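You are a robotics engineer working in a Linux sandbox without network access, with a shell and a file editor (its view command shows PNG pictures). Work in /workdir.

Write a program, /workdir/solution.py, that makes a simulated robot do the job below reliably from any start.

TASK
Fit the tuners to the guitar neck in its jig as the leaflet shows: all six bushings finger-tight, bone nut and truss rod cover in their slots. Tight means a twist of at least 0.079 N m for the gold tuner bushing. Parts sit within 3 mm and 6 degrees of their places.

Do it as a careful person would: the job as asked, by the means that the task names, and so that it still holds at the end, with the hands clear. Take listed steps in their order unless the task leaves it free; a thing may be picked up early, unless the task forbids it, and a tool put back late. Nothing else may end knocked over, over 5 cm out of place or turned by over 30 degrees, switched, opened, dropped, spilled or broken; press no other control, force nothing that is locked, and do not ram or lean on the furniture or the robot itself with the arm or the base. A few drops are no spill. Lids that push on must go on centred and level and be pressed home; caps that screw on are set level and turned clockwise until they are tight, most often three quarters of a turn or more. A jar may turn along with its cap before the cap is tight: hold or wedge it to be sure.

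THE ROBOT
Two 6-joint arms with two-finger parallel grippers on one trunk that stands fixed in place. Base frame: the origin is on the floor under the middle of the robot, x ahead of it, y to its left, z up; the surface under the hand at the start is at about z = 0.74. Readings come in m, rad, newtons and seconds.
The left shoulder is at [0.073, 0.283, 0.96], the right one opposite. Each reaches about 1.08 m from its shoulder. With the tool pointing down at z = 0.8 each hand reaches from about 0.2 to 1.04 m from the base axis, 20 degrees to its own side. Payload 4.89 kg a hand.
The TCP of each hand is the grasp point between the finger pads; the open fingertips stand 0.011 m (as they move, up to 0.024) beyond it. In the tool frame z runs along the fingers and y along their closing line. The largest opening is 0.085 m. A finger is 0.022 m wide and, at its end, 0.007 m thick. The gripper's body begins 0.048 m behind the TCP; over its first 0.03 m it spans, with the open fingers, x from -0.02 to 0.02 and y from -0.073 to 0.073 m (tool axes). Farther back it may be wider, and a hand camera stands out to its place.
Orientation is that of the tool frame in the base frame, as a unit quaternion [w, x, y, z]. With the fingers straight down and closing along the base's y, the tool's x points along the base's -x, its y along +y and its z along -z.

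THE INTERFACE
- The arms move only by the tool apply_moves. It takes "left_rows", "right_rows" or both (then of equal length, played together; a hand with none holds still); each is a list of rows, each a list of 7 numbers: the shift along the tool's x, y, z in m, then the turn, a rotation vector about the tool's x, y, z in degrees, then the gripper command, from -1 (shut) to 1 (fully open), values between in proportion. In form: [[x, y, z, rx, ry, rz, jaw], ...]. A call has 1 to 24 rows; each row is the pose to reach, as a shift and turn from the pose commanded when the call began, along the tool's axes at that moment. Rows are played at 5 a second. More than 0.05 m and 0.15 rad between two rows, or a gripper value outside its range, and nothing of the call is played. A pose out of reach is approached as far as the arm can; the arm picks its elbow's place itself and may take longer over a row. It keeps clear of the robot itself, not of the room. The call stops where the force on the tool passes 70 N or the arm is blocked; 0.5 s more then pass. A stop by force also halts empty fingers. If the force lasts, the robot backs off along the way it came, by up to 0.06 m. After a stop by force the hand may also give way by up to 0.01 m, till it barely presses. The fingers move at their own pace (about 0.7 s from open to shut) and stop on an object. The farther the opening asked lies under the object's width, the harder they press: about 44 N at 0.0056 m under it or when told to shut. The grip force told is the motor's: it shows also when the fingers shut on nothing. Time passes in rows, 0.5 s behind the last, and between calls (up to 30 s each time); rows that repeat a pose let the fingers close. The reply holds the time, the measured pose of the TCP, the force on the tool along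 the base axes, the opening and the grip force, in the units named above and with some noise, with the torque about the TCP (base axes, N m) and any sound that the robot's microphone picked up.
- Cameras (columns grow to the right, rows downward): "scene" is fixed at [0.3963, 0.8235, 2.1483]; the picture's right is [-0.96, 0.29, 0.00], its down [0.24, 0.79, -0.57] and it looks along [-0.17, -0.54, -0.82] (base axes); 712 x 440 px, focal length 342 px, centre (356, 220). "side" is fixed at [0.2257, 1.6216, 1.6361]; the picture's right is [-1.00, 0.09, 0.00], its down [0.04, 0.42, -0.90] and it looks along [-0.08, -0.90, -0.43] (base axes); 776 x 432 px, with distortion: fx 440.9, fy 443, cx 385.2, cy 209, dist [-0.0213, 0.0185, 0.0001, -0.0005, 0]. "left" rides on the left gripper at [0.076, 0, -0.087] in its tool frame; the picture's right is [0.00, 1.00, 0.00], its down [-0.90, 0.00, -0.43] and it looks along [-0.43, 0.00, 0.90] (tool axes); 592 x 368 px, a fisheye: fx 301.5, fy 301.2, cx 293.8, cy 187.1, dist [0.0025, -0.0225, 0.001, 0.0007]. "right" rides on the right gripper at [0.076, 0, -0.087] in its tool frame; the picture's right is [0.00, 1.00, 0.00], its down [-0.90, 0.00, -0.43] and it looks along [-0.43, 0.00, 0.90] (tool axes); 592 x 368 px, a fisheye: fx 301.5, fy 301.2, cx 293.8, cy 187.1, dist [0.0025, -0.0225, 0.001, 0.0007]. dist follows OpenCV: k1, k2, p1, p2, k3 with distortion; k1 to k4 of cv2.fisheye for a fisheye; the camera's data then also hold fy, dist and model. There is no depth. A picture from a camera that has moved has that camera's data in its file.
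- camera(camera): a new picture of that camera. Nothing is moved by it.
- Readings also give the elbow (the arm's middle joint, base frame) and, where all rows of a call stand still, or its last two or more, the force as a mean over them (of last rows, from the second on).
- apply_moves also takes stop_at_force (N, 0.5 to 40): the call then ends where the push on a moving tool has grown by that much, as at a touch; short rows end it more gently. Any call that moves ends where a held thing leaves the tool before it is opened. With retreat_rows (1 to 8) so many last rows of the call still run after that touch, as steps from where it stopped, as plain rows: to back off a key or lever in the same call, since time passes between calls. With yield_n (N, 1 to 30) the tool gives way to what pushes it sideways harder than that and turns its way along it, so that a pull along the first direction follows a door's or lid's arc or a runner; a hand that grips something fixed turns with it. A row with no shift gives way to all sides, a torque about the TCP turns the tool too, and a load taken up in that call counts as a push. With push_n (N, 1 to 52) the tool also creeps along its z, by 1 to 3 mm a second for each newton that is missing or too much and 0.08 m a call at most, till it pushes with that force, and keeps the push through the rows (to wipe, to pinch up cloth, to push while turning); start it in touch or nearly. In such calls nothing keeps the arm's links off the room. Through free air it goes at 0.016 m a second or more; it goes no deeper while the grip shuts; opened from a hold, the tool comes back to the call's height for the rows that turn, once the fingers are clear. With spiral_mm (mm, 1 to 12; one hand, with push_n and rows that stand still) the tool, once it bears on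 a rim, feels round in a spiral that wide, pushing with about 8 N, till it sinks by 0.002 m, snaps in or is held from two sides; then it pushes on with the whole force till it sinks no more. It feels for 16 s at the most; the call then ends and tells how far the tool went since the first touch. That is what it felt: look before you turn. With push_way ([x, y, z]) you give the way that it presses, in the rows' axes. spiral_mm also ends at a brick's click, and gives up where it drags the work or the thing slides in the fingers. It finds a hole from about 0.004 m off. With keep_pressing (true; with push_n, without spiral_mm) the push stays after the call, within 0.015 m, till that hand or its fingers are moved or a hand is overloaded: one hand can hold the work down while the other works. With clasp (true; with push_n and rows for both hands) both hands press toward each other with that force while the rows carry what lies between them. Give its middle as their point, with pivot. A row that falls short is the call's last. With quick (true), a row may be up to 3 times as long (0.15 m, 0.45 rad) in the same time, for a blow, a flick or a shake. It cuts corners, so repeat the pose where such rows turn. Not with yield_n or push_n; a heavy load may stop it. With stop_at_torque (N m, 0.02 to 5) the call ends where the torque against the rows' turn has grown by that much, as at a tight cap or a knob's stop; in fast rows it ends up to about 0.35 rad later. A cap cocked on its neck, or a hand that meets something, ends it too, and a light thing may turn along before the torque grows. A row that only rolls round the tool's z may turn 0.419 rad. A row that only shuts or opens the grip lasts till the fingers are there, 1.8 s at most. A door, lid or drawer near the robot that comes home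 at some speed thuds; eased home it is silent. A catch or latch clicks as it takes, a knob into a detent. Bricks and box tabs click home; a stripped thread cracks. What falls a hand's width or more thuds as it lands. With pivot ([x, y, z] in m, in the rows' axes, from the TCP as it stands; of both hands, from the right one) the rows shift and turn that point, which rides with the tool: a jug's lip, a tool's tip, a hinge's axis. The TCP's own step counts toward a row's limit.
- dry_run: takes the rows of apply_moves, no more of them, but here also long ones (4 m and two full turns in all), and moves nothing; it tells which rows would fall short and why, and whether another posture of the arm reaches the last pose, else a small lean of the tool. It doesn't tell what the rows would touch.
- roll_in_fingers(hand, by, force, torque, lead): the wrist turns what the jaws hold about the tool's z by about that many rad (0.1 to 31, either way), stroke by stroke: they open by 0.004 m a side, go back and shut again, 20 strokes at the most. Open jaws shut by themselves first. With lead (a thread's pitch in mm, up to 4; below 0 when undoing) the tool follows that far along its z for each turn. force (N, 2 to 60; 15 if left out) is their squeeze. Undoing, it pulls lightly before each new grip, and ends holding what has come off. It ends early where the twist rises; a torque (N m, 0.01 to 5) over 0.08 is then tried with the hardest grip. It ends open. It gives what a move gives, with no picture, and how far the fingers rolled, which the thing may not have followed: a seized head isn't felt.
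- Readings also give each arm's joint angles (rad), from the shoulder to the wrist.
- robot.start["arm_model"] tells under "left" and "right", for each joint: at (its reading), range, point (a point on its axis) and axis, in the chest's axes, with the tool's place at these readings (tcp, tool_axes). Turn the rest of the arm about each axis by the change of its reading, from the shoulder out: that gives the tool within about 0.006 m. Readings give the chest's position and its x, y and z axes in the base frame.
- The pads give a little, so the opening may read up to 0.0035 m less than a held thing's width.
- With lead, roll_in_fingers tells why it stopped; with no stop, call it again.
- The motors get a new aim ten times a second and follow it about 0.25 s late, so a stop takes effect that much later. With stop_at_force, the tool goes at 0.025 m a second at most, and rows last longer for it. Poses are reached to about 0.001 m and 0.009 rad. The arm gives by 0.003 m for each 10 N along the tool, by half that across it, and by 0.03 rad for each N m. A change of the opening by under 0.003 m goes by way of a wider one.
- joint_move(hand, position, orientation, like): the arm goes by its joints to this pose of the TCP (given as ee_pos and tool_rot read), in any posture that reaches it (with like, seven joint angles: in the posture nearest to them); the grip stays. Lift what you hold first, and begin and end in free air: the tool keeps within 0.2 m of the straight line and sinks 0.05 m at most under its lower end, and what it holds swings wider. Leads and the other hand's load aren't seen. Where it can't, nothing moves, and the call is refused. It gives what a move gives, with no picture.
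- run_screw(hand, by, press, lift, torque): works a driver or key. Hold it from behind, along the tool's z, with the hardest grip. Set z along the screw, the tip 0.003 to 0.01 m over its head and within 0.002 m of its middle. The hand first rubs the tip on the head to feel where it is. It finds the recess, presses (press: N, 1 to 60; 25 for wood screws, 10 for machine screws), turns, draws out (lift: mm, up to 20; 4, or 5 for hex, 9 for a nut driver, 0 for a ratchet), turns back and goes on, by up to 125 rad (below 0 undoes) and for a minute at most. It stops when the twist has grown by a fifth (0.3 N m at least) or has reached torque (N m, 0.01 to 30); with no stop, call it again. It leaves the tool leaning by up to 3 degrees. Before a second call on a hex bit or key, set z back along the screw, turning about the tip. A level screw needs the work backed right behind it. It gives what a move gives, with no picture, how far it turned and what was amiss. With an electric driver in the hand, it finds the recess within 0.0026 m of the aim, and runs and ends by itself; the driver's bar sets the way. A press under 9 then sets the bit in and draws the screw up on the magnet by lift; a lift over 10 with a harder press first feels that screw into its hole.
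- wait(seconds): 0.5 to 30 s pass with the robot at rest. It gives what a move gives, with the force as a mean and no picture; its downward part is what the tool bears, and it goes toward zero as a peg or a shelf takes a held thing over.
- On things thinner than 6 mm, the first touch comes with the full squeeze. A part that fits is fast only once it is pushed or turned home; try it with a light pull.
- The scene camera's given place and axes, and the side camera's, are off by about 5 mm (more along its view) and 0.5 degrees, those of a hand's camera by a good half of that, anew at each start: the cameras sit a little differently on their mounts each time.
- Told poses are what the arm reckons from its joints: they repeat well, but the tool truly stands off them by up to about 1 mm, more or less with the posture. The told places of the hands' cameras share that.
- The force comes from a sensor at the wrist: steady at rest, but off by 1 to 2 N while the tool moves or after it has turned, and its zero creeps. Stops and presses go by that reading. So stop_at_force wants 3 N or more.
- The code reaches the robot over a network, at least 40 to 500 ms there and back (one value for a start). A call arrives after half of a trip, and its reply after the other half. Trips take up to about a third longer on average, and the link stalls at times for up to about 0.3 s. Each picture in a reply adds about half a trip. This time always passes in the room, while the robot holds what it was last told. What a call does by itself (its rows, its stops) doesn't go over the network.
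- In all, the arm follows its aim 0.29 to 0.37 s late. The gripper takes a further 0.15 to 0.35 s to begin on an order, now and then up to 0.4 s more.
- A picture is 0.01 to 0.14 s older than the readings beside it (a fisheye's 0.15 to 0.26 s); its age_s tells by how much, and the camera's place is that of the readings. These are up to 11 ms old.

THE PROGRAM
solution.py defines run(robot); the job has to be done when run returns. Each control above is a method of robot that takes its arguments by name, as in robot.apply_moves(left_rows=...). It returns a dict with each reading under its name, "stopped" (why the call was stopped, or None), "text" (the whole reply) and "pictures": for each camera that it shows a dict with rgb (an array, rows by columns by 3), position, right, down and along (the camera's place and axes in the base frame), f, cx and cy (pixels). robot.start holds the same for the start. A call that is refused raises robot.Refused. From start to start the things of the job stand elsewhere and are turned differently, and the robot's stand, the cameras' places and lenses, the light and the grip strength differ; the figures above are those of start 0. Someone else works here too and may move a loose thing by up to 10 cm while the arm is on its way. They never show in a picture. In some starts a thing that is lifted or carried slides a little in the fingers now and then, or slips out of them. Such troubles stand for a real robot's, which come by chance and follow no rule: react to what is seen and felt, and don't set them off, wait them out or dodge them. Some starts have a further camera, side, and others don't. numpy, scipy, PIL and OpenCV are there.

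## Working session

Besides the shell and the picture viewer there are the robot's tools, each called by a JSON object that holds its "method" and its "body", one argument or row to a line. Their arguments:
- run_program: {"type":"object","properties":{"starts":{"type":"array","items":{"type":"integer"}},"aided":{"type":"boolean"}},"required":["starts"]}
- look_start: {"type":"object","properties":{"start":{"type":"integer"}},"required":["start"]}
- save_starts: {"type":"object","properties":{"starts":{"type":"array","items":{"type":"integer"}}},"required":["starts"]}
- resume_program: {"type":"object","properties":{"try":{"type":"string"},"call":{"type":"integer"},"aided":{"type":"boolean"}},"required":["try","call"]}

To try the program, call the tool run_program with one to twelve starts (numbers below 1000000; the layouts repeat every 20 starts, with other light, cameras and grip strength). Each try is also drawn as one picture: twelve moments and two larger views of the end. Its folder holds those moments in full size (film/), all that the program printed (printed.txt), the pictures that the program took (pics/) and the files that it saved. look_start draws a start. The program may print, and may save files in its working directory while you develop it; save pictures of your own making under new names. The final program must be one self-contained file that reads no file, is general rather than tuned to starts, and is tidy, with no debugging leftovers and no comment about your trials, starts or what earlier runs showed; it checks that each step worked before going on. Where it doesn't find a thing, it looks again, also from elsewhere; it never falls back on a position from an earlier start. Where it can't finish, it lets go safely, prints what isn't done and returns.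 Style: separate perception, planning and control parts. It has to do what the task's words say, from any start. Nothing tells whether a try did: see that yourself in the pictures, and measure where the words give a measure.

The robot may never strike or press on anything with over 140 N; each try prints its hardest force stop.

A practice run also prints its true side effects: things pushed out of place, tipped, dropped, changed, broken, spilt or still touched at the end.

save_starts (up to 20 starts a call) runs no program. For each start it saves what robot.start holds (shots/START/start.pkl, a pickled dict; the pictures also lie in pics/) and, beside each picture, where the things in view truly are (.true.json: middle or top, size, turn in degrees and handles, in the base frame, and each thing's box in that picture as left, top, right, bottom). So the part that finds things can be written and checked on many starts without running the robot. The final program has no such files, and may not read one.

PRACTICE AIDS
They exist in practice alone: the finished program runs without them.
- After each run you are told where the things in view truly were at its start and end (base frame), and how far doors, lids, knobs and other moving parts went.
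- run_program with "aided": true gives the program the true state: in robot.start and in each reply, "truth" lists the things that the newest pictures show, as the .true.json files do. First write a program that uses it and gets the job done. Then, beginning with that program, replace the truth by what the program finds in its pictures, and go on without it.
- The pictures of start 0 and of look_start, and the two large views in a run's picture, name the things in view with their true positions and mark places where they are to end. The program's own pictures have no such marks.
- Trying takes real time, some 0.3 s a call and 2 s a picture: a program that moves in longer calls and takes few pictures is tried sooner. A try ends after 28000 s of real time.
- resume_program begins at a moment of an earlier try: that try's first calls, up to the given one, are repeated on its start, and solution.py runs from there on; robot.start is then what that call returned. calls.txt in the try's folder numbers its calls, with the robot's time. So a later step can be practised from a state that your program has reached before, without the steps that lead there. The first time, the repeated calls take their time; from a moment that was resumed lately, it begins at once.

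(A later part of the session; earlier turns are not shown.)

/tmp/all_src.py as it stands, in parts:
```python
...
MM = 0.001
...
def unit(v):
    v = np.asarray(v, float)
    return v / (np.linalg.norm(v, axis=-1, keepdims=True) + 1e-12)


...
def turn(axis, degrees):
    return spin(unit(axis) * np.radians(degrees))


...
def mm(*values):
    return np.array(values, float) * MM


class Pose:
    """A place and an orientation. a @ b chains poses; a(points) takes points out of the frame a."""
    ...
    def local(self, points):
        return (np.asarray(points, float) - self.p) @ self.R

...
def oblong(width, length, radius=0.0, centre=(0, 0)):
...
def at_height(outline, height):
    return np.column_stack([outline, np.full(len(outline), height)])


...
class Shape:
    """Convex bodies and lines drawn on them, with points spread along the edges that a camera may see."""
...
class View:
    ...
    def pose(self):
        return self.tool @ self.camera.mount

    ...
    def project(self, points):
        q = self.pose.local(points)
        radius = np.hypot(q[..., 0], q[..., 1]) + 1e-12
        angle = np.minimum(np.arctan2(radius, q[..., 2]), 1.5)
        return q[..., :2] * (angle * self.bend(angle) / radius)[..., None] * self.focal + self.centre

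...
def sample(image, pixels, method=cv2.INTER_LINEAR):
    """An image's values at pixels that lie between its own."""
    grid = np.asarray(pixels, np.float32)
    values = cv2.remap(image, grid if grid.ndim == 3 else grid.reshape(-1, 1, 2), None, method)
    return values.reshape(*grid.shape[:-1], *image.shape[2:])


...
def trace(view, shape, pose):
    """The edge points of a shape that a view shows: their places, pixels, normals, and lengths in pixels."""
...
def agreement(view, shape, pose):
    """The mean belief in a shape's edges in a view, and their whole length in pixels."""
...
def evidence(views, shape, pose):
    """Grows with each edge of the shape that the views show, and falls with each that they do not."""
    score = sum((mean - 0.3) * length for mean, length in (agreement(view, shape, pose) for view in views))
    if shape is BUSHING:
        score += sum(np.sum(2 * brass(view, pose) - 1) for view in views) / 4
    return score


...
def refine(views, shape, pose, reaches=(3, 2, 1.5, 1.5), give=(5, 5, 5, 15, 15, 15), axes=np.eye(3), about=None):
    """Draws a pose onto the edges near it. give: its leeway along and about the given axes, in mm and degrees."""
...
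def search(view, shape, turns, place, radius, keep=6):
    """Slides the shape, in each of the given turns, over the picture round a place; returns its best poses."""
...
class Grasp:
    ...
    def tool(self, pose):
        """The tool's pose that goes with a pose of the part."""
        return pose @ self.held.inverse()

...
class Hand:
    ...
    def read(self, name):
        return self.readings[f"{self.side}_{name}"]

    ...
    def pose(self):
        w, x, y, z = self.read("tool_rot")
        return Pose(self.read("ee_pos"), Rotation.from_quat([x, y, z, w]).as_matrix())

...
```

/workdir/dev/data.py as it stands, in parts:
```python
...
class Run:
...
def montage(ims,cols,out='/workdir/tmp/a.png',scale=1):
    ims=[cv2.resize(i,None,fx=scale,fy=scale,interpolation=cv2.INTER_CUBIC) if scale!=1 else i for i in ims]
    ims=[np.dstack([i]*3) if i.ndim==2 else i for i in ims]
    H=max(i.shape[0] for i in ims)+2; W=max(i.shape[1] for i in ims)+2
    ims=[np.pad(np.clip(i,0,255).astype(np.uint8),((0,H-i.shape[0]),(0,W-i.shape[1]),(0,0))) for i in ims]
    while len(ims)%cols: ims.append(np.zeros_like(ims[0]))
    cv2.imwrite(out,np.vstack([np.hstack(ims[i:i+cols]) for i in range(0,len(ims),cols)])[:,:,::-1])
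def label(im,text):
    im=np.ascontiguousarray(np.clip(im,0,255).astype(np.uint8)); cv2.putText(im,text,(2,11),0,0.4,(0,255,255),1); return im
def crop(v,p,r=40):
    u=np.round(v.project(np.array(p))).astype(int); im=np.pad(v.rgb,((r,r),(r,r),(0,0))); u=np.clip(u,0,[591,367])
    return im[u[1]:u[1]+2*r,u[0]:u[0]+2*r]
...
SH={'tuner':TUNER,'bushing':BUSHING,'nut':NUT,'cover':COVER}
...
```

View /workdir/tmp/a.png

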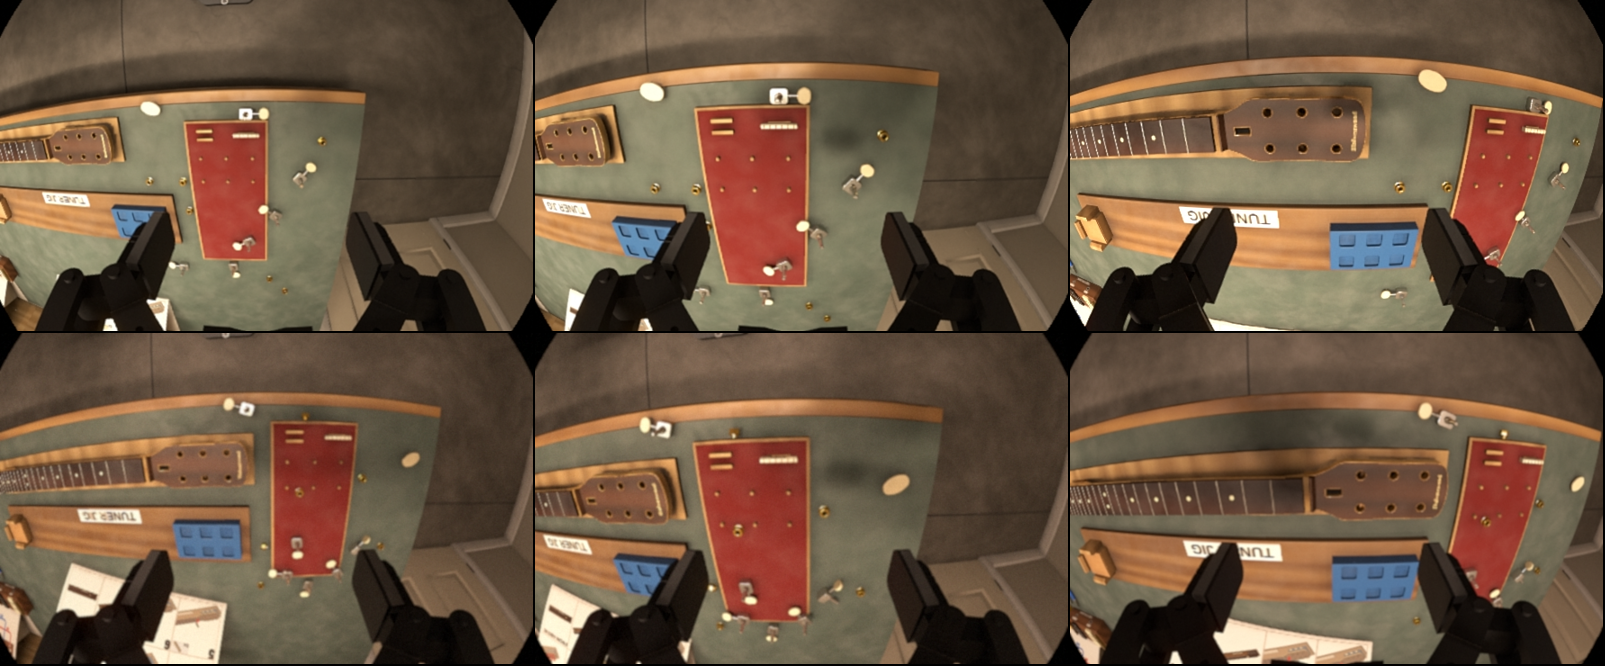

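```bash
cd /workdir; grep '< jig\| off \|^.\{14\}  *! [a-z_]* \|jig P' runs/022_start36/trace.txt | grep -v '! fit' | uniq -f2 | cut -c1-220 | head -24; echo; awk '/> fit_neck/{p=1} p{print} /! fit_neck/{exit}' runs/022_start20/trace.txt | grep -v 'camera\|quick\|> watch\|> guide\|park' | cut -c1-230
```

```text
   49.8 #37    jig P([ 0.7016 -0.0058  0.7735] yaw 90.0 tilt 0.0) tray P([0.6506 0.1873 0.75  ] yaw 0.1 tilt 0.0) neck P([ 0.5383 -0.0131  0.778 ] yaw 89.4 tilt 0.0) leaflet 14
   67.2 #49      < jig  = P([ 0.7001 -0.0064  0.7733] yaw 90.3 tilt 0.0) cpu 0.1
   96.4 #67          off [-0.4752  0.43    0.7102] deg 0.9 tilt 0.8 seat [ 0.7346 -0.0442  0.7893] TRUTH ['tuner [ 0.734 -0.044  0.789] yaw 90.0 tilt 0']
  117.3 #79      < jig  = P([ 0.7001 -0.0064  0.7733] yaw 90.3 tilt 0.0) cpu 0.0
  146.7 #97          off [-0.0494 -0.298   0.6072] deg 1.2 tilt 0.7 seat [ 0.7344 -0.0062  0.7893] TRUTH ['tuner [ 0.734 -0.006  0.789] yaw 91.0 tilt 0']
  155.7 #103     < jig  = P([ 0.7001 -0.0064  0.7733] yaw 90.3 tilt 0.0) cpu 0.0
  182.7 #119         off [ 0.6272 -0.2266  0.4857] deg 1.6 tilt 0.7 seat [0.7342 0.0318 0.7893] TRUTH ['tuner [0.734 0.033 0.789] yaw 91.0 tilt 0']
  191.0 #125     < jig  = P([ 0.7001 -0.0064  0.7733] yaw 90.3 tilt 0.0) cpu 0.0
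  203.8 #132     ! insert the left hand was stopped: stopped in row 8 (left hand): the held thing left the tool; the commanded pose is now the measured one
  214.3 #142     < jig  = P([ 0.7001 -0.0064  0.7733] yaw 90.3 tilt 0.0) cpu 0.0
  264.3 #163         off [0.9998 2.9649 0.6013] deg 0.5 tilt 0.2 seat [ 0.666  -0.0445  0.7893] TRUTH []
  264.3 #163     ! insert the tuner does not sit in its seat
  273.7 #169     < jig  = P([ 0.7001 -0.0064  0.7733] yaw 90.3 tilt 0.0) cpu 0.0
  321.4 #181     ! insert the tuner does not go into its seat
  341.2 #192     < jig  = P([ 0.7001 -0.0064  0.7733] yaw 90.3 tilt 0.0) cpu 0.0
  377.8 #212         off [0.6301 3.0818 0.8703] deg 0.3 tilt 0.3 seat [ 0.666  -0.0445  0.7893] TRUTH []
  377.8 #212     ! insert the tuner does not sit in its seat
  387.2 #218     < jig  = P([ 0.7001 -0.0064  0.7733] yaw 90.3 tilt 0.0) cpu 0.0
  431.5 #237         off [0.9867 3.2178 0.7314] deg 0.5 tilt 0.2 seat [ 0.666  -0.0445  0.7893] TRUTH []
  431.5 #237     ! insert the tuner does not sit in its seat
  440.9 #243     < jig  = P([ 0.7001 -0.0064  0.7733] yaw 90.3 tilt 0.0) cpu 0.0
  473.8 #260         off [0.2283 2.9371 0.9623] deg 0.9 tilt 0.3 seat [ 0.666  -0.0445  0.7893] TRUTH []
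  473.8 #260     ! insert the tuner does not sit in its seat
  483.1 #266     < jig  = P([ 0.7001 -0.0064  0.7733] yaw 90.3 tilt 0.0) cpu 0.0

  326.9 #188   > fit_neck 
  326.9 #188     > jig left
  326.9 #188     < jig  = P([ 0.7998 -0.0059  0.7724] yaw 89.3 tilt 0.0) cpu 0.0
  326.9 #188     > pick_neck right
  339.4 #193       < fit_headstock [V, V], P([0.6337 0.0012 0.777 ] yaw 87.0 tilt 0.0) = P([0.6341 0.0014 0.7783] yaw 87.3 tilt 0.0) cpu 0.2
  347.0 #195       . apply_moves right 18 {'stop_at_force': 6} p [ 0.6224 -0.2684  0.7842] F [0.1, -0.4, 0.8] o 0.0801 
  349.4 #196       . apply_moves right 2  p [ 0.6223 -0.2686  0.7845] F [0.1, -0.3, 1.1] o 0.0476 
  351.8 #197       . apply_moves right 7  p [ 0.6218 -0.2685  0.8144] F [0.2, 0.0, -4.8] o 0.0476 
  351.8 #197     < pick_neck  = Grasp(right neck held [-270.    0.    6.] z[ 0.  0. -1.] w50.0 o80.0 c0.00) cpu 0.3
  355.9 #198     . apply_moves right 16  p [ 0.7965 -0.2757  0.8353] F [0.8, 0.1, -4.2] o 0.0476 
  362.9 #202         < fit_headstock [V, V], P([ 0.8011 -0.0057  0.8289] yaw 89.0 tilt 0.3), [9, 9, 9, 2, 3, 3] = P([ 0.7996 -0.0064  0.8273] yaw 88.5 tilt 0.2) cpu 0.1
  362.9 #202       < watch_neck  = P([ 0.7996 -0.0064  0.8273] yaw 89.4 tilt 0.5) cpu 0.2
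  364.7 #203       . apply_moves right 2  p [ 0.7965 -0.2752  0.8358] F [0.2, -0.4, -5.3] o 0.0476 
  364.7 #203     < guide_neck  = 0.0005 cpu 0.2
  369.4 #204     . apply_moves right 24 {'stop_at_force': 4.0} p [ 0.7967 -0.2756  0.8105] F [-0.6, 0.0, -4.3] o 0.0476 stopped in row 19 (right hand): the force on the tool changed by as much as was asked; the commanded pose now 
  374.7 #208       < fit_headstock [V, V], P([ 0.7997 -0.0062  0.8044] yaw 89.4 tilt 0.0), [9, 9, 9, 2, 3, 3] = P([ 0.7995 -0.0058  0.7964] yaw 88.4 tilt 1.4) cpu 0.1
  374.7 #208     < watch_neck  = P([ 0.7995 -0.0058  0.7964] yaw 89.4 tilt 1.7) cpu 0.2
  374.7 #208     > let_go right, 0.0800
  377.1 #209       . apply_moves right 2  p [ 0.7962 -0.2757  0.8109] F [-0.6, 0.1, 0.4] o 0.0801 
  379.0 #210       . apply_moves right 5  p [ 0.7958 -0.2756  0.8455] F [-0.8, 0.3, 0.1] o 0.0801 
  379.0 #210     > jig right
  392.3 #217       < fit_headstock [V, V, V], P([ 0.7998 -0.0059  0.7944] yaw 89.3 tilt 0.0), [4, 4, 4, 0, 0, 2] = P([ 0.8036 -0.0062  0.7984] yaw 88.7 tilt 0.0) cpu 0.3
  392.3 #217     < jig  = P([ 0.8036 -0.0062  0.7764] yaw 88.7 tilt 0.0) cpu 0.4
  392.3 #217     > jig left
  407.5 #224       < fit_headstock [V, V, V], P([ 0.7998 -0.0059  0.7944] yaw 89.3 tilt 0.0), [4, 4, 4, 0, 0, 2] = P([ 0.8031 -0.006   0.7973] yaw 88.4 tilt 0.0) cpu 0.2
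  407.5 #224     < jig  = P([ 0.8031 -0.006   0.7753] yaw 88.4 tilt 0.0) cpu 0.3
  407.5 #224   ! fit_neck the neck does not lie in its place on the jig
```

```bash
cd /workdir; awk '$1>=203 && $1<=262' runs/022_start36/trace.txt | grep -v 'locate\|plausible\|camera\|> jig\|< jig\|> let_go\|> study\|> find\|> check_hold' | cut -c1-210 | tail -32; cat > /tmp/a.py <<'EOF'
exec(open('/workdir/dev/data.py').read())
r=Run('/workdir/runs/022_start20'); ims=[]
for v in r.views:
    if v.d['call'] in(193,200,208,213,215,217): 
        ims.append(v.rgb); print(v.d['call'],[(t['name'][:9],t['centre'],t['yaw'],t['tilt']) for t in v.truth if 'maple' in t['name'] or 'jig' in t['name']])
montage(ims,3,scale=0.9)
EOF
python /tmp/a.py
```

```text
  205.3 #133     . apply_moves left 4 {'quick': True} p [ 0.7667 -0.0252  0.9632] F [1.7, 0.4, 1.9] o 0.0000 
  207.0 #135     . apply_moves left 4 {'quick': True} p [ 0.727  -0.0001  0.9369] F [2.0, -0.3, 0.8] o 0.0848 
  207.0 #136   > fit tuner
  210.0 #137       . apply_moves left 10 {'quick': True} p [0.7412 0.2671 0.8259] F [3.1, 0.3, 2.1] o 0.0848 
  212.2 #139       . apply_moves left 6 {'quick': True} p [0.7881 0.27   0.8243] F [0.7, 0.1, 0.7] o 0.0848 
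  214.3 #141       . apply_moves left 6 {'quick': True} p [0.7515 0.2923 0.8267] F [-0.1, -0.2, -2.0] o 0.0848 
  214.3 #142          Lead(tuner P([0.7345 0.2775 0.7503] yaw 67.2 tilt 90.0) s0.19 g0)
  214.3 #142     < find  = Lead(tuner P([0.7345 0.2775 0.7503] yaw 67.2 tilt 90.0) s0.19 g0) cpu 1.2
  214.3 #142       middle [0.7545 0.2907 0.7503] TRUTH ['tuner [0.754 0.29  0.75 ] yaw -25.0 tilt 90']
  214.3 #142     < plan_handling _, [left, right], Lead(tuner P([0.7345 0.2775 0.7503] yaw 67.2 tilt 90.0) s0.19 g0), [] = [Grasp(left tuner held [ 9.      0.     44.3714] z[-0.5  -0.   -0.87] w6.0 o18.0 c6.09)
  214.3 #142     > pick Grasp(left tuner held [ 9.      0.     44.3714] z[-0.5  -0.   -0.87] w6.0 o18.0 c6.09), Lead(tuner P([0.7345 0.2775 0.7503] yaw 67.2 tilt 90.0) s0.19 g0)
  218.5 #143       . apply_moves left 11 {'quick': True} p [0.7633 0.3452 0.7821] F [-1.8, -1.5, 0.3] o 0.0179 
  220.0 #145       . apply_moves left 3  p [0.7573 0.3308 0.7729] F [-1.6, -1.3, 0.4] o 0.0179 
  221.1 #146       . apply_moves left 2  p [0.7572 0.3306 0.7731] F [-1.8, -1.4, 0.4] o 0.0179 
  222.3 #147       . apply_moves left 2  p [0.7572 0.3306 0.7731] F [-1.9, -1.4, 0.2] o 0.0179 
  225.0 #148       . apply_moves left 10 {'stop_at_force': 5} p [0.7512 0.3178 0.7653] F [0.1, 0.0, -0.2] o 0.0179 
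  226.5 #149       . apply_moves left 2  p [0.7512 0.3178 0.7654] F [0.1, 0.0, 0.1] o 0.0061 
  227.8 #150       . apply_moves left 3  p [0.7509 0.3178 0.7851] F [-0.3, -0.2, -1.2] o 0.0061 
  227.8 #150     > insert Grasp(left tuner held [ 9.      0.     44.3714] z[-0.5  -0.   -0.87] w6.0 o18.0 c6.09)
  232.3 #151       . apply_moves left 19 {'quick': True} p [ 0.6786 -0.0295  0.8428] F [5.9, 1.8, 2.4] o 0.0061 
  232.3 #152         < fit_held V, tuner, P([0.009  0.     0.0444] yaw -0.0 tilt 150.0) = P([0.009  0.     0.0444] yaw -0.0 tilt 150.0) cpu 0.0
  232.3 #152       > feel_in left, P([ 0.6792 -0.0301  0.8122] yaw -89.7 tilt 150.0), 0.0015
  233.8 #153         . apply_moves left 3  p [ 0.6785 -0.0299  0.8271] F [5.7, 1.4, 2.6] o 0.0061 
  235.0 #154         . apply_moves left 2  p [ 0.6784 -0.0299  0.8261] F [5.9, 1.3, 2.4] o 0.0061 
  236.1 #155         . apply_moves left 2  p [ 0.6793 -0.0303  0.8269] F [5.6, 1.2, 2.3] o 0.0061 
  239.0 #156         . apply_moves left 15 {'stop_at_force': 4} p [ 0.6797 -0.0294  0.8165] F [0.4, 0.6, 0.3] o 0.0061 stopped in row 11 (left hand): the force on the tool changed by as much as was asked; the c
  256.7 #157         . apply_moves left 2 {'push_n': 8, 'spiral_mm': 3.0} p [ 0.6758 -0.0261  0.8116] F [-3.2, -4.7, 6.7] o 0.0061 
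  256.7 #157       < feel_in  = True cpu 0.0
  258.4 #158         . apply_moves left 2  p [ 0.6758 -0.0262  0.8116] F [-0.1, -0.4, -0.2] o 0.0141 
  260.1 #159         . apply_moves left 5  p [ 0.6763 -0.0067  0.8389] F [-0.2, 0.1, -0.9] o 0.0141 
  260.1 #159       > inspect left, tuner, [P([-0.038  0.021 -0.004] yaw 180.0 tilt 0.0)]
  261.6 #160         . apply_moves left 4 {'quick': True} p [ 0.6635 -0.0625  0.8634] F [0.1, 0.4, -0.1] o 0.0141 
193 [('maple gui', [0.624, -0.249, 0.776], -92.0, 0)]
200 [('maple gui', [0.797, -0.256, 0.827], -91.0, 0), ('tuner jig', [0.8, -0.262, 0.768], -90.0, 0)]
208 [('maple gui', [0.797, -0.256, 0.802], -91.0, 1), ('tuner jig', [0.8, -0.262, 0.768], -90.0, 0)]
213 [('maple gui', [0.8, -0.256, 0.802], -91.0, 12)]
215 [('maple gui', [0.8, -0.256, 0.802], -91.0, 12)]
217 [('maple gui', [0.8, -0.256, 0.802], -91.0, 12), ('tuner jig', [0.8, -0.262, 0.768], -90.0, 0)]
```

View /workdir/tmp/a.png

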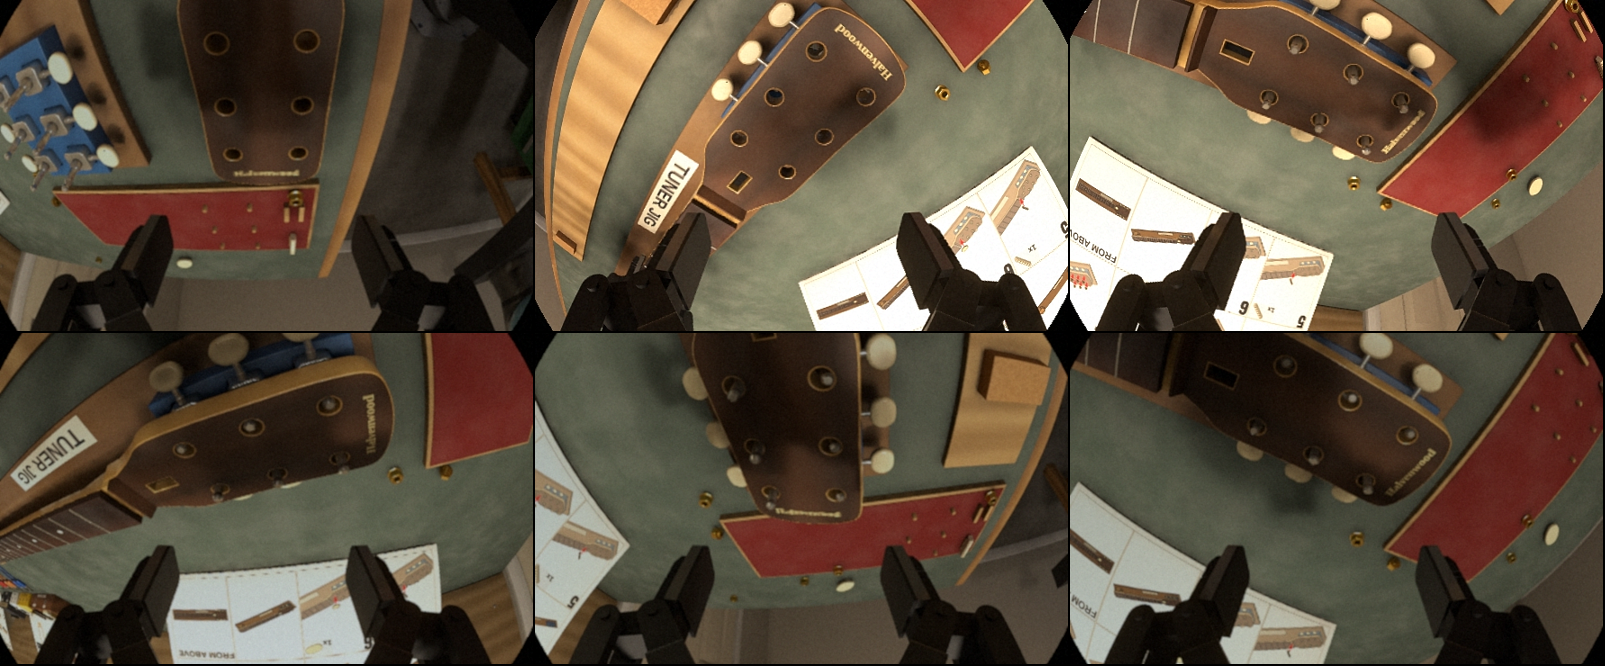

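```bash
cd /workdir; cat > /tmp/held.py <<'EOF'
exec(open('/workdir/dev/data.py').read())
import glob
rows=[]; ims=[]
for f in sorted(glob.glob('runs/%03d_*'%int(sys.argv[1]))):
    r=Run(f); T=open(f+'/trace.txt').read()
    for v in r.views:
        if not v.tag.endswith('check_hold'): continue
        m=re.search(r'#%d +< fit_held V, (\w+), P\(\[(.*?)\] yaw (\S+) tilt (\S+)\) = P\(\[(.*?)\] yaw (\S+) tilt (\S+)\)'%v.d['call'],T)
        if not m: continue
        sh=SH[m[1]]; a=np.array(m[2].split(),float); b=np.array(m[5].split(),float)
        ts=[t for t in v.truth if (t['name'].endswith(m[1])) and np.linalg.norm(t['centre']-v.tool(a))<0.03 and t['centre'][2]>0.812]
        if not ts: continue
        t=ts[0]; c=v.tool.local(t['centre'])/MM
        if t['tilt']>3 or abs(float(m[4])-float(m[7]))>3 or np.linalg.norm(a-b)>0.0015:
            print(f[-2:],v.d['call'],m[1],'plan',a/MM,m[4],'fit',b/MM,m[7],'| true centre',c.round(1),'tilt',t['tilt']); ims.append(label(cv2.resize(crop(v,v.tool(a-[0,0,0.008]),50),None,fx=2,fy=2,interpolation=cv2.INTER_CUBIC),f[-2:]+' '+str(v.d['call'])))
        rows.append(1)
print(len(rows)); montage(ims,8)
EOF
python /tmp/held.py 22; for s in 21 26 31; do echo; grep -A400 "'nut': 0, 'cover': 0}" runs/022_start$s/trace.txt | awk '/> fit nut/{p=1} p{print} p&&/! fit/{n++} n==1{exit}' | grep 'TRUTH\|stop_at_force\|spiral\|! fit\|feel_in\|plan_hand' | cut -c1-215 | sed 's/stopped in row/STOP/; s/the force on the tool.*//; s/< plan_handling.*= //; s/   */ /g'; done
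```

```text
20 59 tuner plan [-0.   0.  45.4] 180.0 fit [-0.5 -0.3 47.2] 179.0 | true centre [-13.7   0.4  25.8] tilt 0
20 108 tuner plan [-0.  -0.  45.4] 180.0 fit [-0.2 -0.3 47.2] 179.3 | true centre [-13.1   1.   25.5] tilt 0
20 557 bushing plan [-8.4  0.  29.9] 179.0 fit [-8.5 -0.  28.4] 178.4 | true centre [-9.7 -0.1 23.3] tilt 2
21 524 nut plan [ 0.   0.  28.9] 180.0 fit [ 0.1  0.  27.2] 179.4 | true centre [ 0.5  0.8 23.9] tilt 0
22 258 bushing plan [-0.   0.  29.9] 180.0 fit [ 0.2  0.  30. ] 176.1 | true centre [-0.1  0.5 24.6] tilt 0
22 495 cover plan [ 0.  -0.  28.8] 180.0 fit [-0.6 -0.  29.8] 174.9 | true centre [ 1.6  0.  24.5] tilt 1
24 445 nut plan [-0.   0.  28.9] 180.0 fit [-0.   0.  28.9] 180.0 | true centre [ 0.5 -0.2 24.6] tilt 9
26 431 nut plan [-0.   0.  28.9] 179.9 fit [-0.   0.  28.9] 179.9 | true centre [-0.2 -0.1 26.2] tilt 8
29 500 nut plan [-0.  -0.  28.9] 180.0 fit [-0.  -0.  28.9] 180.0 | true centre [-0.1  0.5 25.3] tilt 10
29 526 cover plan [-0.3  0.  28.8] 177.7 fit [-0.7  0.  29.2] 171.0 | true centre [ 0.2 -0.  24.6] tilt 3
31 552 nut plan [ 0.   0.  28.9] 179.7 fit [ 0.2  0.  29. ] 179.6 | true centre [ 1.5  1.  25.9] tilt 11
36 202 tuner plan [-0.4  0.  45.4] 179.2 fit [-0.9  0.3 47.7] 177.2 | true centre [ 6.2 11.5 29.4] tilt 1
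37 613 bushing plan [ 2.9 -0.  29.9] 179.0 fit [ 2.5  0.  32.1] 177.3 | true centre [ 3.  -0.3 26.1] tilt 4
37 670 nut plan [-0.  -0.  28.9] 180.0 fit [-0.  -0.  28.9] 180.0 | true centre [ 0.9  0.8 25.3] tilt 10
37 697 cover plan [-0.   0.  28.8] 180.0 fit [-0.5 -0.1 29.7] 174.7 | true centre [ 0.4  0.  24. ] tilt 1
140

 1071.5 #516 middle [0.5146 0.2723 0.7581] TRUTH ['slotted bone nut [0.514 0.273 0.758] yaw 0.0 tilt 0']
 1071.5 #516 [Grasp(left nut held [ 0. 0. 28.8907] z[-0. 0. -1.] w6.0 o18.0 c0.00), None] cpu 0.1
 1079.4 #520 . apply_moves left 10 {'stop_at_force': 5} p [0.5144 0.2734 0.7825] F [-0.3, -0.3, -0.3] o 0.0182 
 1085.8 #524 ! fit the nut has turned in the fingers

 881.0 #423 middle [0.5137 0.323 0.7589] TRUTH ['slotted bone nut [0.514 0.323 0.758] yaw 0.0 tilt 0']
 881.0 #423 [Grasp(left nut held [-0.017 0. 28.8907] z[ 0. 0. -1.] w6.0 o18.0 c0.31), None] cpu 0.1
 887.9 #427 . apply_moves left 10 {'stop_at_force': 5} p [0.5124 0.3229 0.7841] F [-0.3, -0.3, 0.1] o 0.0185 
 893.8 #431 > feel_in left, P([ 0.6997 -0.0066 0.8311] yaw -0.2 tilt 179.9), 0.0015
 898.9 #433 . apply_moves left 15 {'stop_at_force': 4} p [ 0.7 -0.0068 0.8318] F [0.3, 0.0, 0.3] o 0.0052 STOP 15 (left hand): 
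 898.9 #433 < feel_in = True cpu 0.0
 908.3 #438 . apply_moves left 14 {'stop_at_force': 8} p [ 0.6999 -0.0063 0.8339] F [-0.1, -0.3, 0.8] o 0.0000 STOP 14 (left hand): 
 914.6 #443 off [ 0.2763 -0.535 0.9358] deg 8.7 tilt 8.7 seat [ 0.6996 -0.0066 0.8041] TRUTH ['slotted bone nut [ 0.7 -0.006 0.805] yaw -90.0 tilt 0']
 914.6 #443 ! fit the nut does not sit in its seat

 1077.8 #543 middle [0.5141 0.2731 0.7591] TRUTH ['slotted bone nut [0.514 0.273 0.758] yaw 0.0 tilt 0']
 1077.8 #543 [Grasp(left nut held [ 0.0291 0. 28.8906] z[-0. 0. -1.] w6.0 o18.0 c0.40), None] cpu 0.2
 1086.7 #548 . apply_moves left 10 {'stop_at_force': 5} p [0.5119 0.2737 0.7838] F [-0.1, 0.1, -0.2] o 0.0180 
 1092.9 #552 > feel_in left, P([ 0.7017 -0.0561 0.8309] yaw -15.0 tilt 179.6), 0.0015
 1098.2 #554 . apply_moves left 15 {'stop_at_force': 4} p [ 0.7022 -0.0562 0.8325] F [-0.1, 0.7, 0.6] o 0.0053 STOP 15 (left hand): 
 1103.7 #555 . apply_moves left 2 {'push_n': 8, 'spiral_mm': 3.0} p [ 0.7047 -0.0589 0.8335] F [0.0, 0.5, 0.5] o 0.0000 STOP 2 (left hand): the held thing left the tool; the commanded pose is now 
 1121.1 #556 . apply_moves left 2 {'push_n': 8, 'spiral_mm': 5.0} p [ 0.7066 -0.0617 0.8308] F [0.3, -1.4, 7.1] o 0.0000 
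 1121.1 #556 < feel_in = True cpu 0.1
 1131.8 #561 . apply_moves left 14 {'stop_at_force': 8} p [ 0.7016 -0.0557 0.8336] F [-0.4, 0.0, 1.4] o 0.0000 STOP 14 (left hand): 
 1138.6 #566 off [ 0.0415 -0.5081 0.6873] deg 6.8 tilt 6.8 seat [ 0.7012 -0.056 0.8039] TRUTH ['slotted bone nut [ 0.708 -0.056 0.805] yaw -90.0 tilt 0']
 1138.6 #566 ! fit the nut does not sit in its seat
```

View /workdir/tmp/a.png

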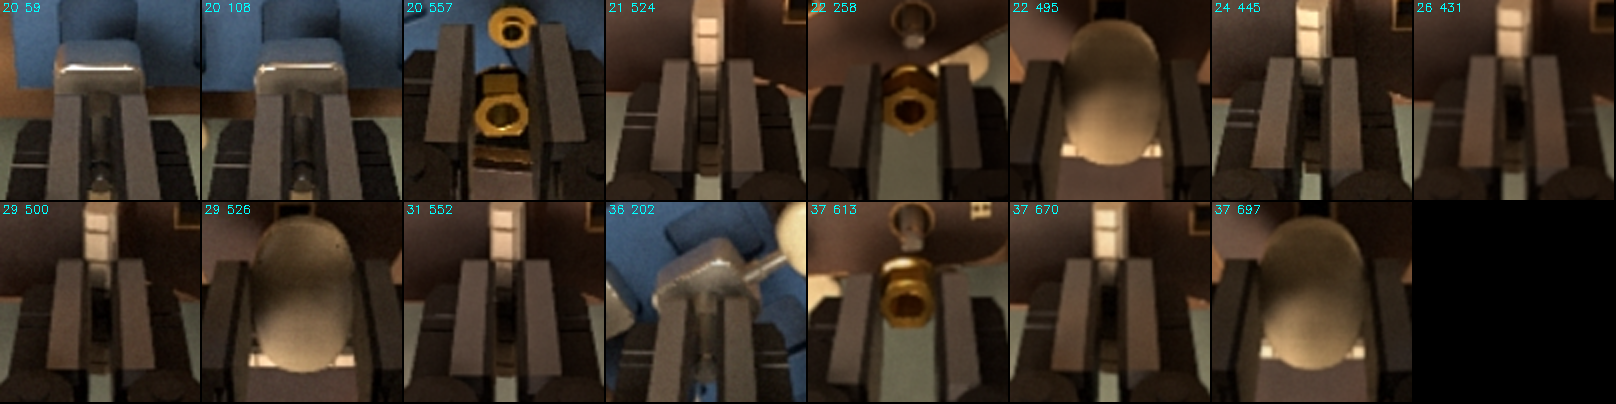

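```bash
cd /workdir; cat > /tmp/a.py <<'EOF'
exec(open('/workdir/dev/data.py').read())
import glob
C=[]
for f in sorted(glob.glob('runs/022_*'))+['runs/020_start38']:
    r=Run(f)
    for v in r.views:
        for t in v.truth:
            if 'bone' in t['name']:
                c=np.array(t['centre']); d=v.pose.p-c; px=v.project(c)
                if np.linalg.norm(d)<0.17 and sample(v.free,px[None],cv2.INTER_NEAREST)[0] and 40<px[0]<550 and 40<px[1]<330:
                    e=turn(Z,-t['yaw'])@unit(d); C.append((abs(e[1]),t['tilt'],f[-2:],v,c,e,np.linalg.norm(d),t))
def pick(L,n):
    out=[];seen=set()
    for x in L:
        k=(x[2],x[1]//20)
        if k not in seen: seen.add(k); out.append(x)
    return out[:n]
S=pick(sorted([x for x in C if x[1]<3],key=lambda x:-x[0]),6)+pick(sorted([x for x in C if x[1]>3 and 'hold' not in x[3].tag],key=lambda x:-x[0]),6)
ims=[label(cv2.resize(crop(x[3],x[4],45),None,fx=3,fy=3,interpolation=cv2.INTER_CUBIC),'%s t%d %s %s'%(x[2],x[1],x[5].round(1),x[7]['foot_top_z'])) for x in S]
montage(ims,6)
EOF
python /tmp/a.py
```

```text
(no output)
```

View /workdir/tmp/a.png

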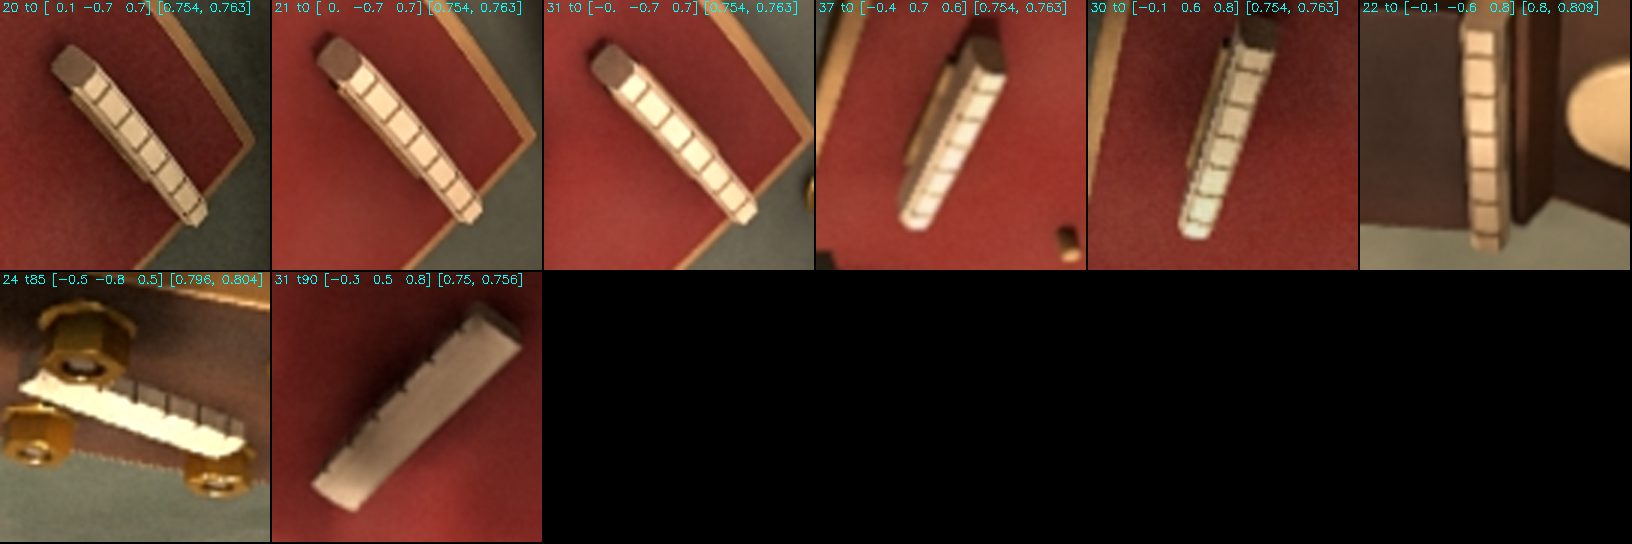

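```bash
cd /workdir; for s in 21 24 26 22 29 30 31 37; do echo "== $s"; awk '/> fit_neck/{p=1} p{print} /> fit bushing/{exit}' runs/022_start$s/trace.txt | grep '< jig\|< watch\|STOPX' | cut -c1-120 | sed 's/   */ /g; s/cpu.*//' | tail -4 | tr '\n' '|'; echo; done; cat > /tmp/a.py <<'EOF'
exec(open('/workdir/dev/data.py').read())
import glob
for s in (21,24,26,22,29,30,31,37):
    r=Run('runs/022_start%d'%s); last=None; out=[]
    for v in r.views:
        for t in v.truth:
            if 'maple' in t['name']:
                k=(tuple(t['centre']),t['yaw'],t['tilt'])
                if last is None or np.abs(np.subtract(k[0],last[0])).max()>0.0015 or abs(k[2]-last[2])>1: out.append('#%d %s %s y%d t%d'%(v.d['call'],v.tag.split('/')[-1],t['centre'],k[1],k[2])); last=k
    print(s,'; '.join(out[1:9]))
EOF
python /tmp/a.py
```

```text
== 21
 497.7 #280 < watch_neck = P([0.7018 0.0435 0.803 ] yaw 90.0 tilt 0.0) | 509.1 #286 < watch_neck = P([0.7012 0.0432 0.7972] yaw 90.1 tilt 0.7) | 525.3 #295 < jig = P([0.7001 0.0436 0.7737] yaw 89.7 tilt 0.0) | 539.7 #302 < jig = P([0.7003 0.043 0.7746] yaw 90.3 tilt 0.0) |
== 24
 368.2 #212 < watch_neck = P([0.699 0.0943 0.8294] yaw 90.0 tilt 0.2) | 380.0 #217 < watch_neck = P([0.6998 0.094 0.7958] yaw 90.0 tilt 0.0) | 397.0 #226 < jig = P([0.6997 0.0936 0.7732] yaw 89.8 tilt 0.0) | 411.6 #233 < jig = P([0.6997 0.0939 0.7735] yaw 89.9 tilt 0.0) |
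== 26
 401.1 #239 < watch_neck = P([0.7 0.0949 0.8309] yaw 89.9 tilt 0.1) | 414.2 #246 < watch_neck = P([0.6999 0.0934 0.7961] yaw 89.9 tilt 0.1) | 429.6 #255 < jig = P([0.6999 0.0934 0.7738] yaw 89.9 tilt 0.0) | 443.1 #262 < jig = P([0.6999 0.0934 0.7741] yaw 89.8 tilt 0.0) |
== 22
 440.4 #220 < watch_neck = P([ 0.6494 -0.0566 0.8294] yaw 90.6 tilt 0.2) | 457.4 #228 < watch_neck = P([ 0.65 -0.0571 0.7962] yaw 90.4 tilt 0.9) | 476.8 #237 < jig = P([ 0.6517 -0.0571 0.774 ] yaw 89.9 tilt 0.0) | 492.8 #244 < jig = P([ 0.6506 -0.0574 0.7736] yaw 90.4 tilt 0.0) |
== 29
 575.2 #291 < watch_neck = P([ 0.6511 -0.0559 0.8316] yaw 89.9 tilt 0.2) | 590.5 #298 < watch_neck = P([ 0.6494 -0.0564 0.7963] yaw 90.2 tilt 0.2) | 609.4 #307 < jig = P([ 0.6496 -0.0563 0.7739] yaw 89.9 tilt 0.0) | 625.1 #314 < jig = P([ 0.6496 -0.0565 0.7738] yaw 90.1 tilt 0.0) |
== 30
 390.7 #262 < watch_neck = P([ 0.6492 -0.0051 0.8303] yaw 90.5 tilt 0.1) | 400.5 #267 < watch_neck = P([ 0.6508 -0.0055 0.797 ] yaw 90.2 tilt 0.9) | 415.4 #276 < jig = P([ 0.651 -0.0065 0.7732] yaw 89.9 tilt 0.0) | 428.1 #283 < jig = P([ 0.6513 -0.0054 0.7742] yaw 90.1 tilt 0.0) |
== 31
 482.8 #290 < watch_neck = P([0.6997 0.0447 0.8307] yaw 90.3 tilt 0.2) | 496.1 #297 < watch_neck = P([0.7011 0.0439 0.7962] yaw 90.0 tilt 0.1) | 512.6 #306 < jig = P([0.7007 0.0438 0.774 ] yaw 90.3 tilt 0.0) | 526.6 #313 < jig = P([0.7011 0.044 0.7739] yaw 90.1 tilt 0.0) |
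== 37
 722.6 #434 < watch_neck = P([ 0.6491 -0.0558 0.8285] yaw 90.0 tilt 0.4) | 734.6 #440 < watch_neck = P([ 0.6489 -0.0562 0.7959] yaw 90.0 tilt 0.1) | 751.1 #449 < jig = P([ 0.6494 -0.0562 0.7732] yaw 90.4 tilt 0.0) | 764.4 #456 < jig = P([ 0.649 -0.0562 0.7737] yaw 89.9 tilt 0.0) |
21 #258 watch_neck [0.702, -0.207, 0.83] y-90 t1; #272 watch_neck [0.702, -0.206, 0.801] y-90 t0; #284 watch_neck [0.702, -0.206, 0.799] y-90 t1; #291 jig [0.7, -0.206, 0.794] y-90 t0; #593 look_round [0.708, -0.174, 0.798] y-91 t1
24 #199 watch_neck [0.699, -0.156, 0.829] y-89 t0; #215 watch_neck [0.7, -0.156, 0.795] y-90 t0; #499 find [0.77, 0.011, 0.777] y-73 t6
26 #237 watch_neck [0.7, -0.155, 0.829] y-90 t0; #244 watch_neck [0.7, -0.157, 0.794] y-90 t0; #460 look_round [0.701, -0.155, 0.797] y-90 t1
22 #213 watch_neck [0.653, -0.307, 0.829] y-90 t0; #218 watch_neck [0.652, -0.305, 0.829] y-89 t0; #226 watch_neck [0.652, -0.306, 0.799] y-90 t1; #233 jig [0.651, -0.306, 0.794] y-90 t0
29 #261 pick_neck [0.515, -0.345, 0.776] y-91 t0; #280 watch_neck [0.651, -0.306, 0.829] y-90 t0; #296 watch_neck [0.65, -0.307, 0.795] y-90 t0
30 #247 watch_neck [0.652, -0.255, 0.83] y-89 t0; #265 watch_neck [0.652, -0.256, 0.8] y-90 t1; #272 jig [0.651, -0.256, 0.794] y-90 t0
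31 #288 watch_neck [0.701, -0.205, 0.829] y-90 t0; #295 watch_neck [0.701, -0.206, 0.794] y-90 t0
37 #427 watch_neck [0.651, -0.306, 0.829] y-91 t1; #432 watch_neck [0.649, -0.306, 0.829] y-90 t1; #438 watch_neck [0.649, -0.306, 0.794] y-90 t0
```

```bash
cd /workdir; cat > /tmp/nut.py <<'EOF'
exec(open('/workdir/dev/data.py').read())
import glob
D=[]
for f in sorted(glob.glob('runs/022_*'))+['runs/020_start38']:
    r=Run(f); G={}
    for v in r.views:
        for t in v.truth:
            if 'bone' in t['name'] and 'hold' not in v.tag and v.tag.count('survey')==0 and t['tilt'] in(0,90):
                c=np.array(t['centre']); px=v.project(c)
                if np.linalg.norm(v.pose.p-c)<0.18 and sample(v.free,px[None],cv2.INTER_NEAREST)[0] and 60<px[0]<530 and 50<px[1]<320 and v.side=='left' and c[2]<0.77: G.setdefault((tuple(c),t['yaw'],t['tilt']),[]).append(v)
    for (c,y,t),vs in G.items():
        if len(vs)>=3: D.append((np.array(c),y,t,vs[:4]))
def make(p):
    sh,tw,mid,end,bc=p
    pts=[]; lines=[]
    H=lambda y: mid-(mid-end)*(y/21.5)**2
    for y in (-21.5,-11,0,11,21.5):
        for s in(-1,1): pts+=[(s*(3-bc),y,0),(s*3,y,bc+0.01),(s*3,y,H(y)-sh),(s*tw,y,H(y))]
    for y in np.arange(-17.5,18,7): lines.append((at_height(oblong(2*tw,1.2,centre=(0,y)),H(y)),Z))
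    return Shape('nut',[np.array(pts)],lines)
def score(p):
    S=make(p); tot=[]; tl=[]
    for c,y,t,vs in D:
        best=None
        for L in ([np.eye(3)] if t==0 else [turn(Y,90),turn(Y,-90)]):
            R=turn(Z,y)@L; po=Pose(c-R@mm(0,0,4.5),R); po=refine(vs,S,po,(3,2,1.5),(2,2,2,5,5,5))
            m,l=np.array([agreement(v,S,po) for v in vs]).T; a=np.average(m,weights=l)
            if best is None or a>best[0]: best=(a,po,evidence(vs,S,po)/len(vs))
        tot.append(best[2]); tl.append((best[1].tilt-t,(best[1](mm(0,0,4.5))[2]-(0.7585 if t==0 else c[2]))/MM))
    return np.mean(tot),np.abs(tl).mean(0)
print(len(D),[d[2] for d in D])
p=[2,2,9,8,0.3]; best=score(p); print(p,best)
for it in range(2):
  for i,st in enumerate([0.6,0.4,0.4,0.5,0.3]):
    for sg in(1,-1):
        while True:
            q=list(p); q[i]=round(q[i]+sg*st/(1+it),2)
            if q[i]<0 or q[1]>=3: break
            s=score(q)
            if s[0]>best[0]: p,best=q,s
            else: break
  print(p,best)
EOF
python /tmp/nut.py
```

```text
14 [0, 0, 0, 0, 0, 0, 0, 0, 0, 0, 90, 90, 0, 0]
[2, 2, 9, 8, 0.3] (np.float64(93.47940798230286), array([3.565, 0.987]))
[0.8, 2, 8.6, 8.5, 0.3] (np.float64(103.7820855454619), array([4.41 , 0.967]))
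[0.8, 2.2, 8.6, 8.5, 0.3] (np.float64(109.77970554084577), array([4.995, 0.944]))
```

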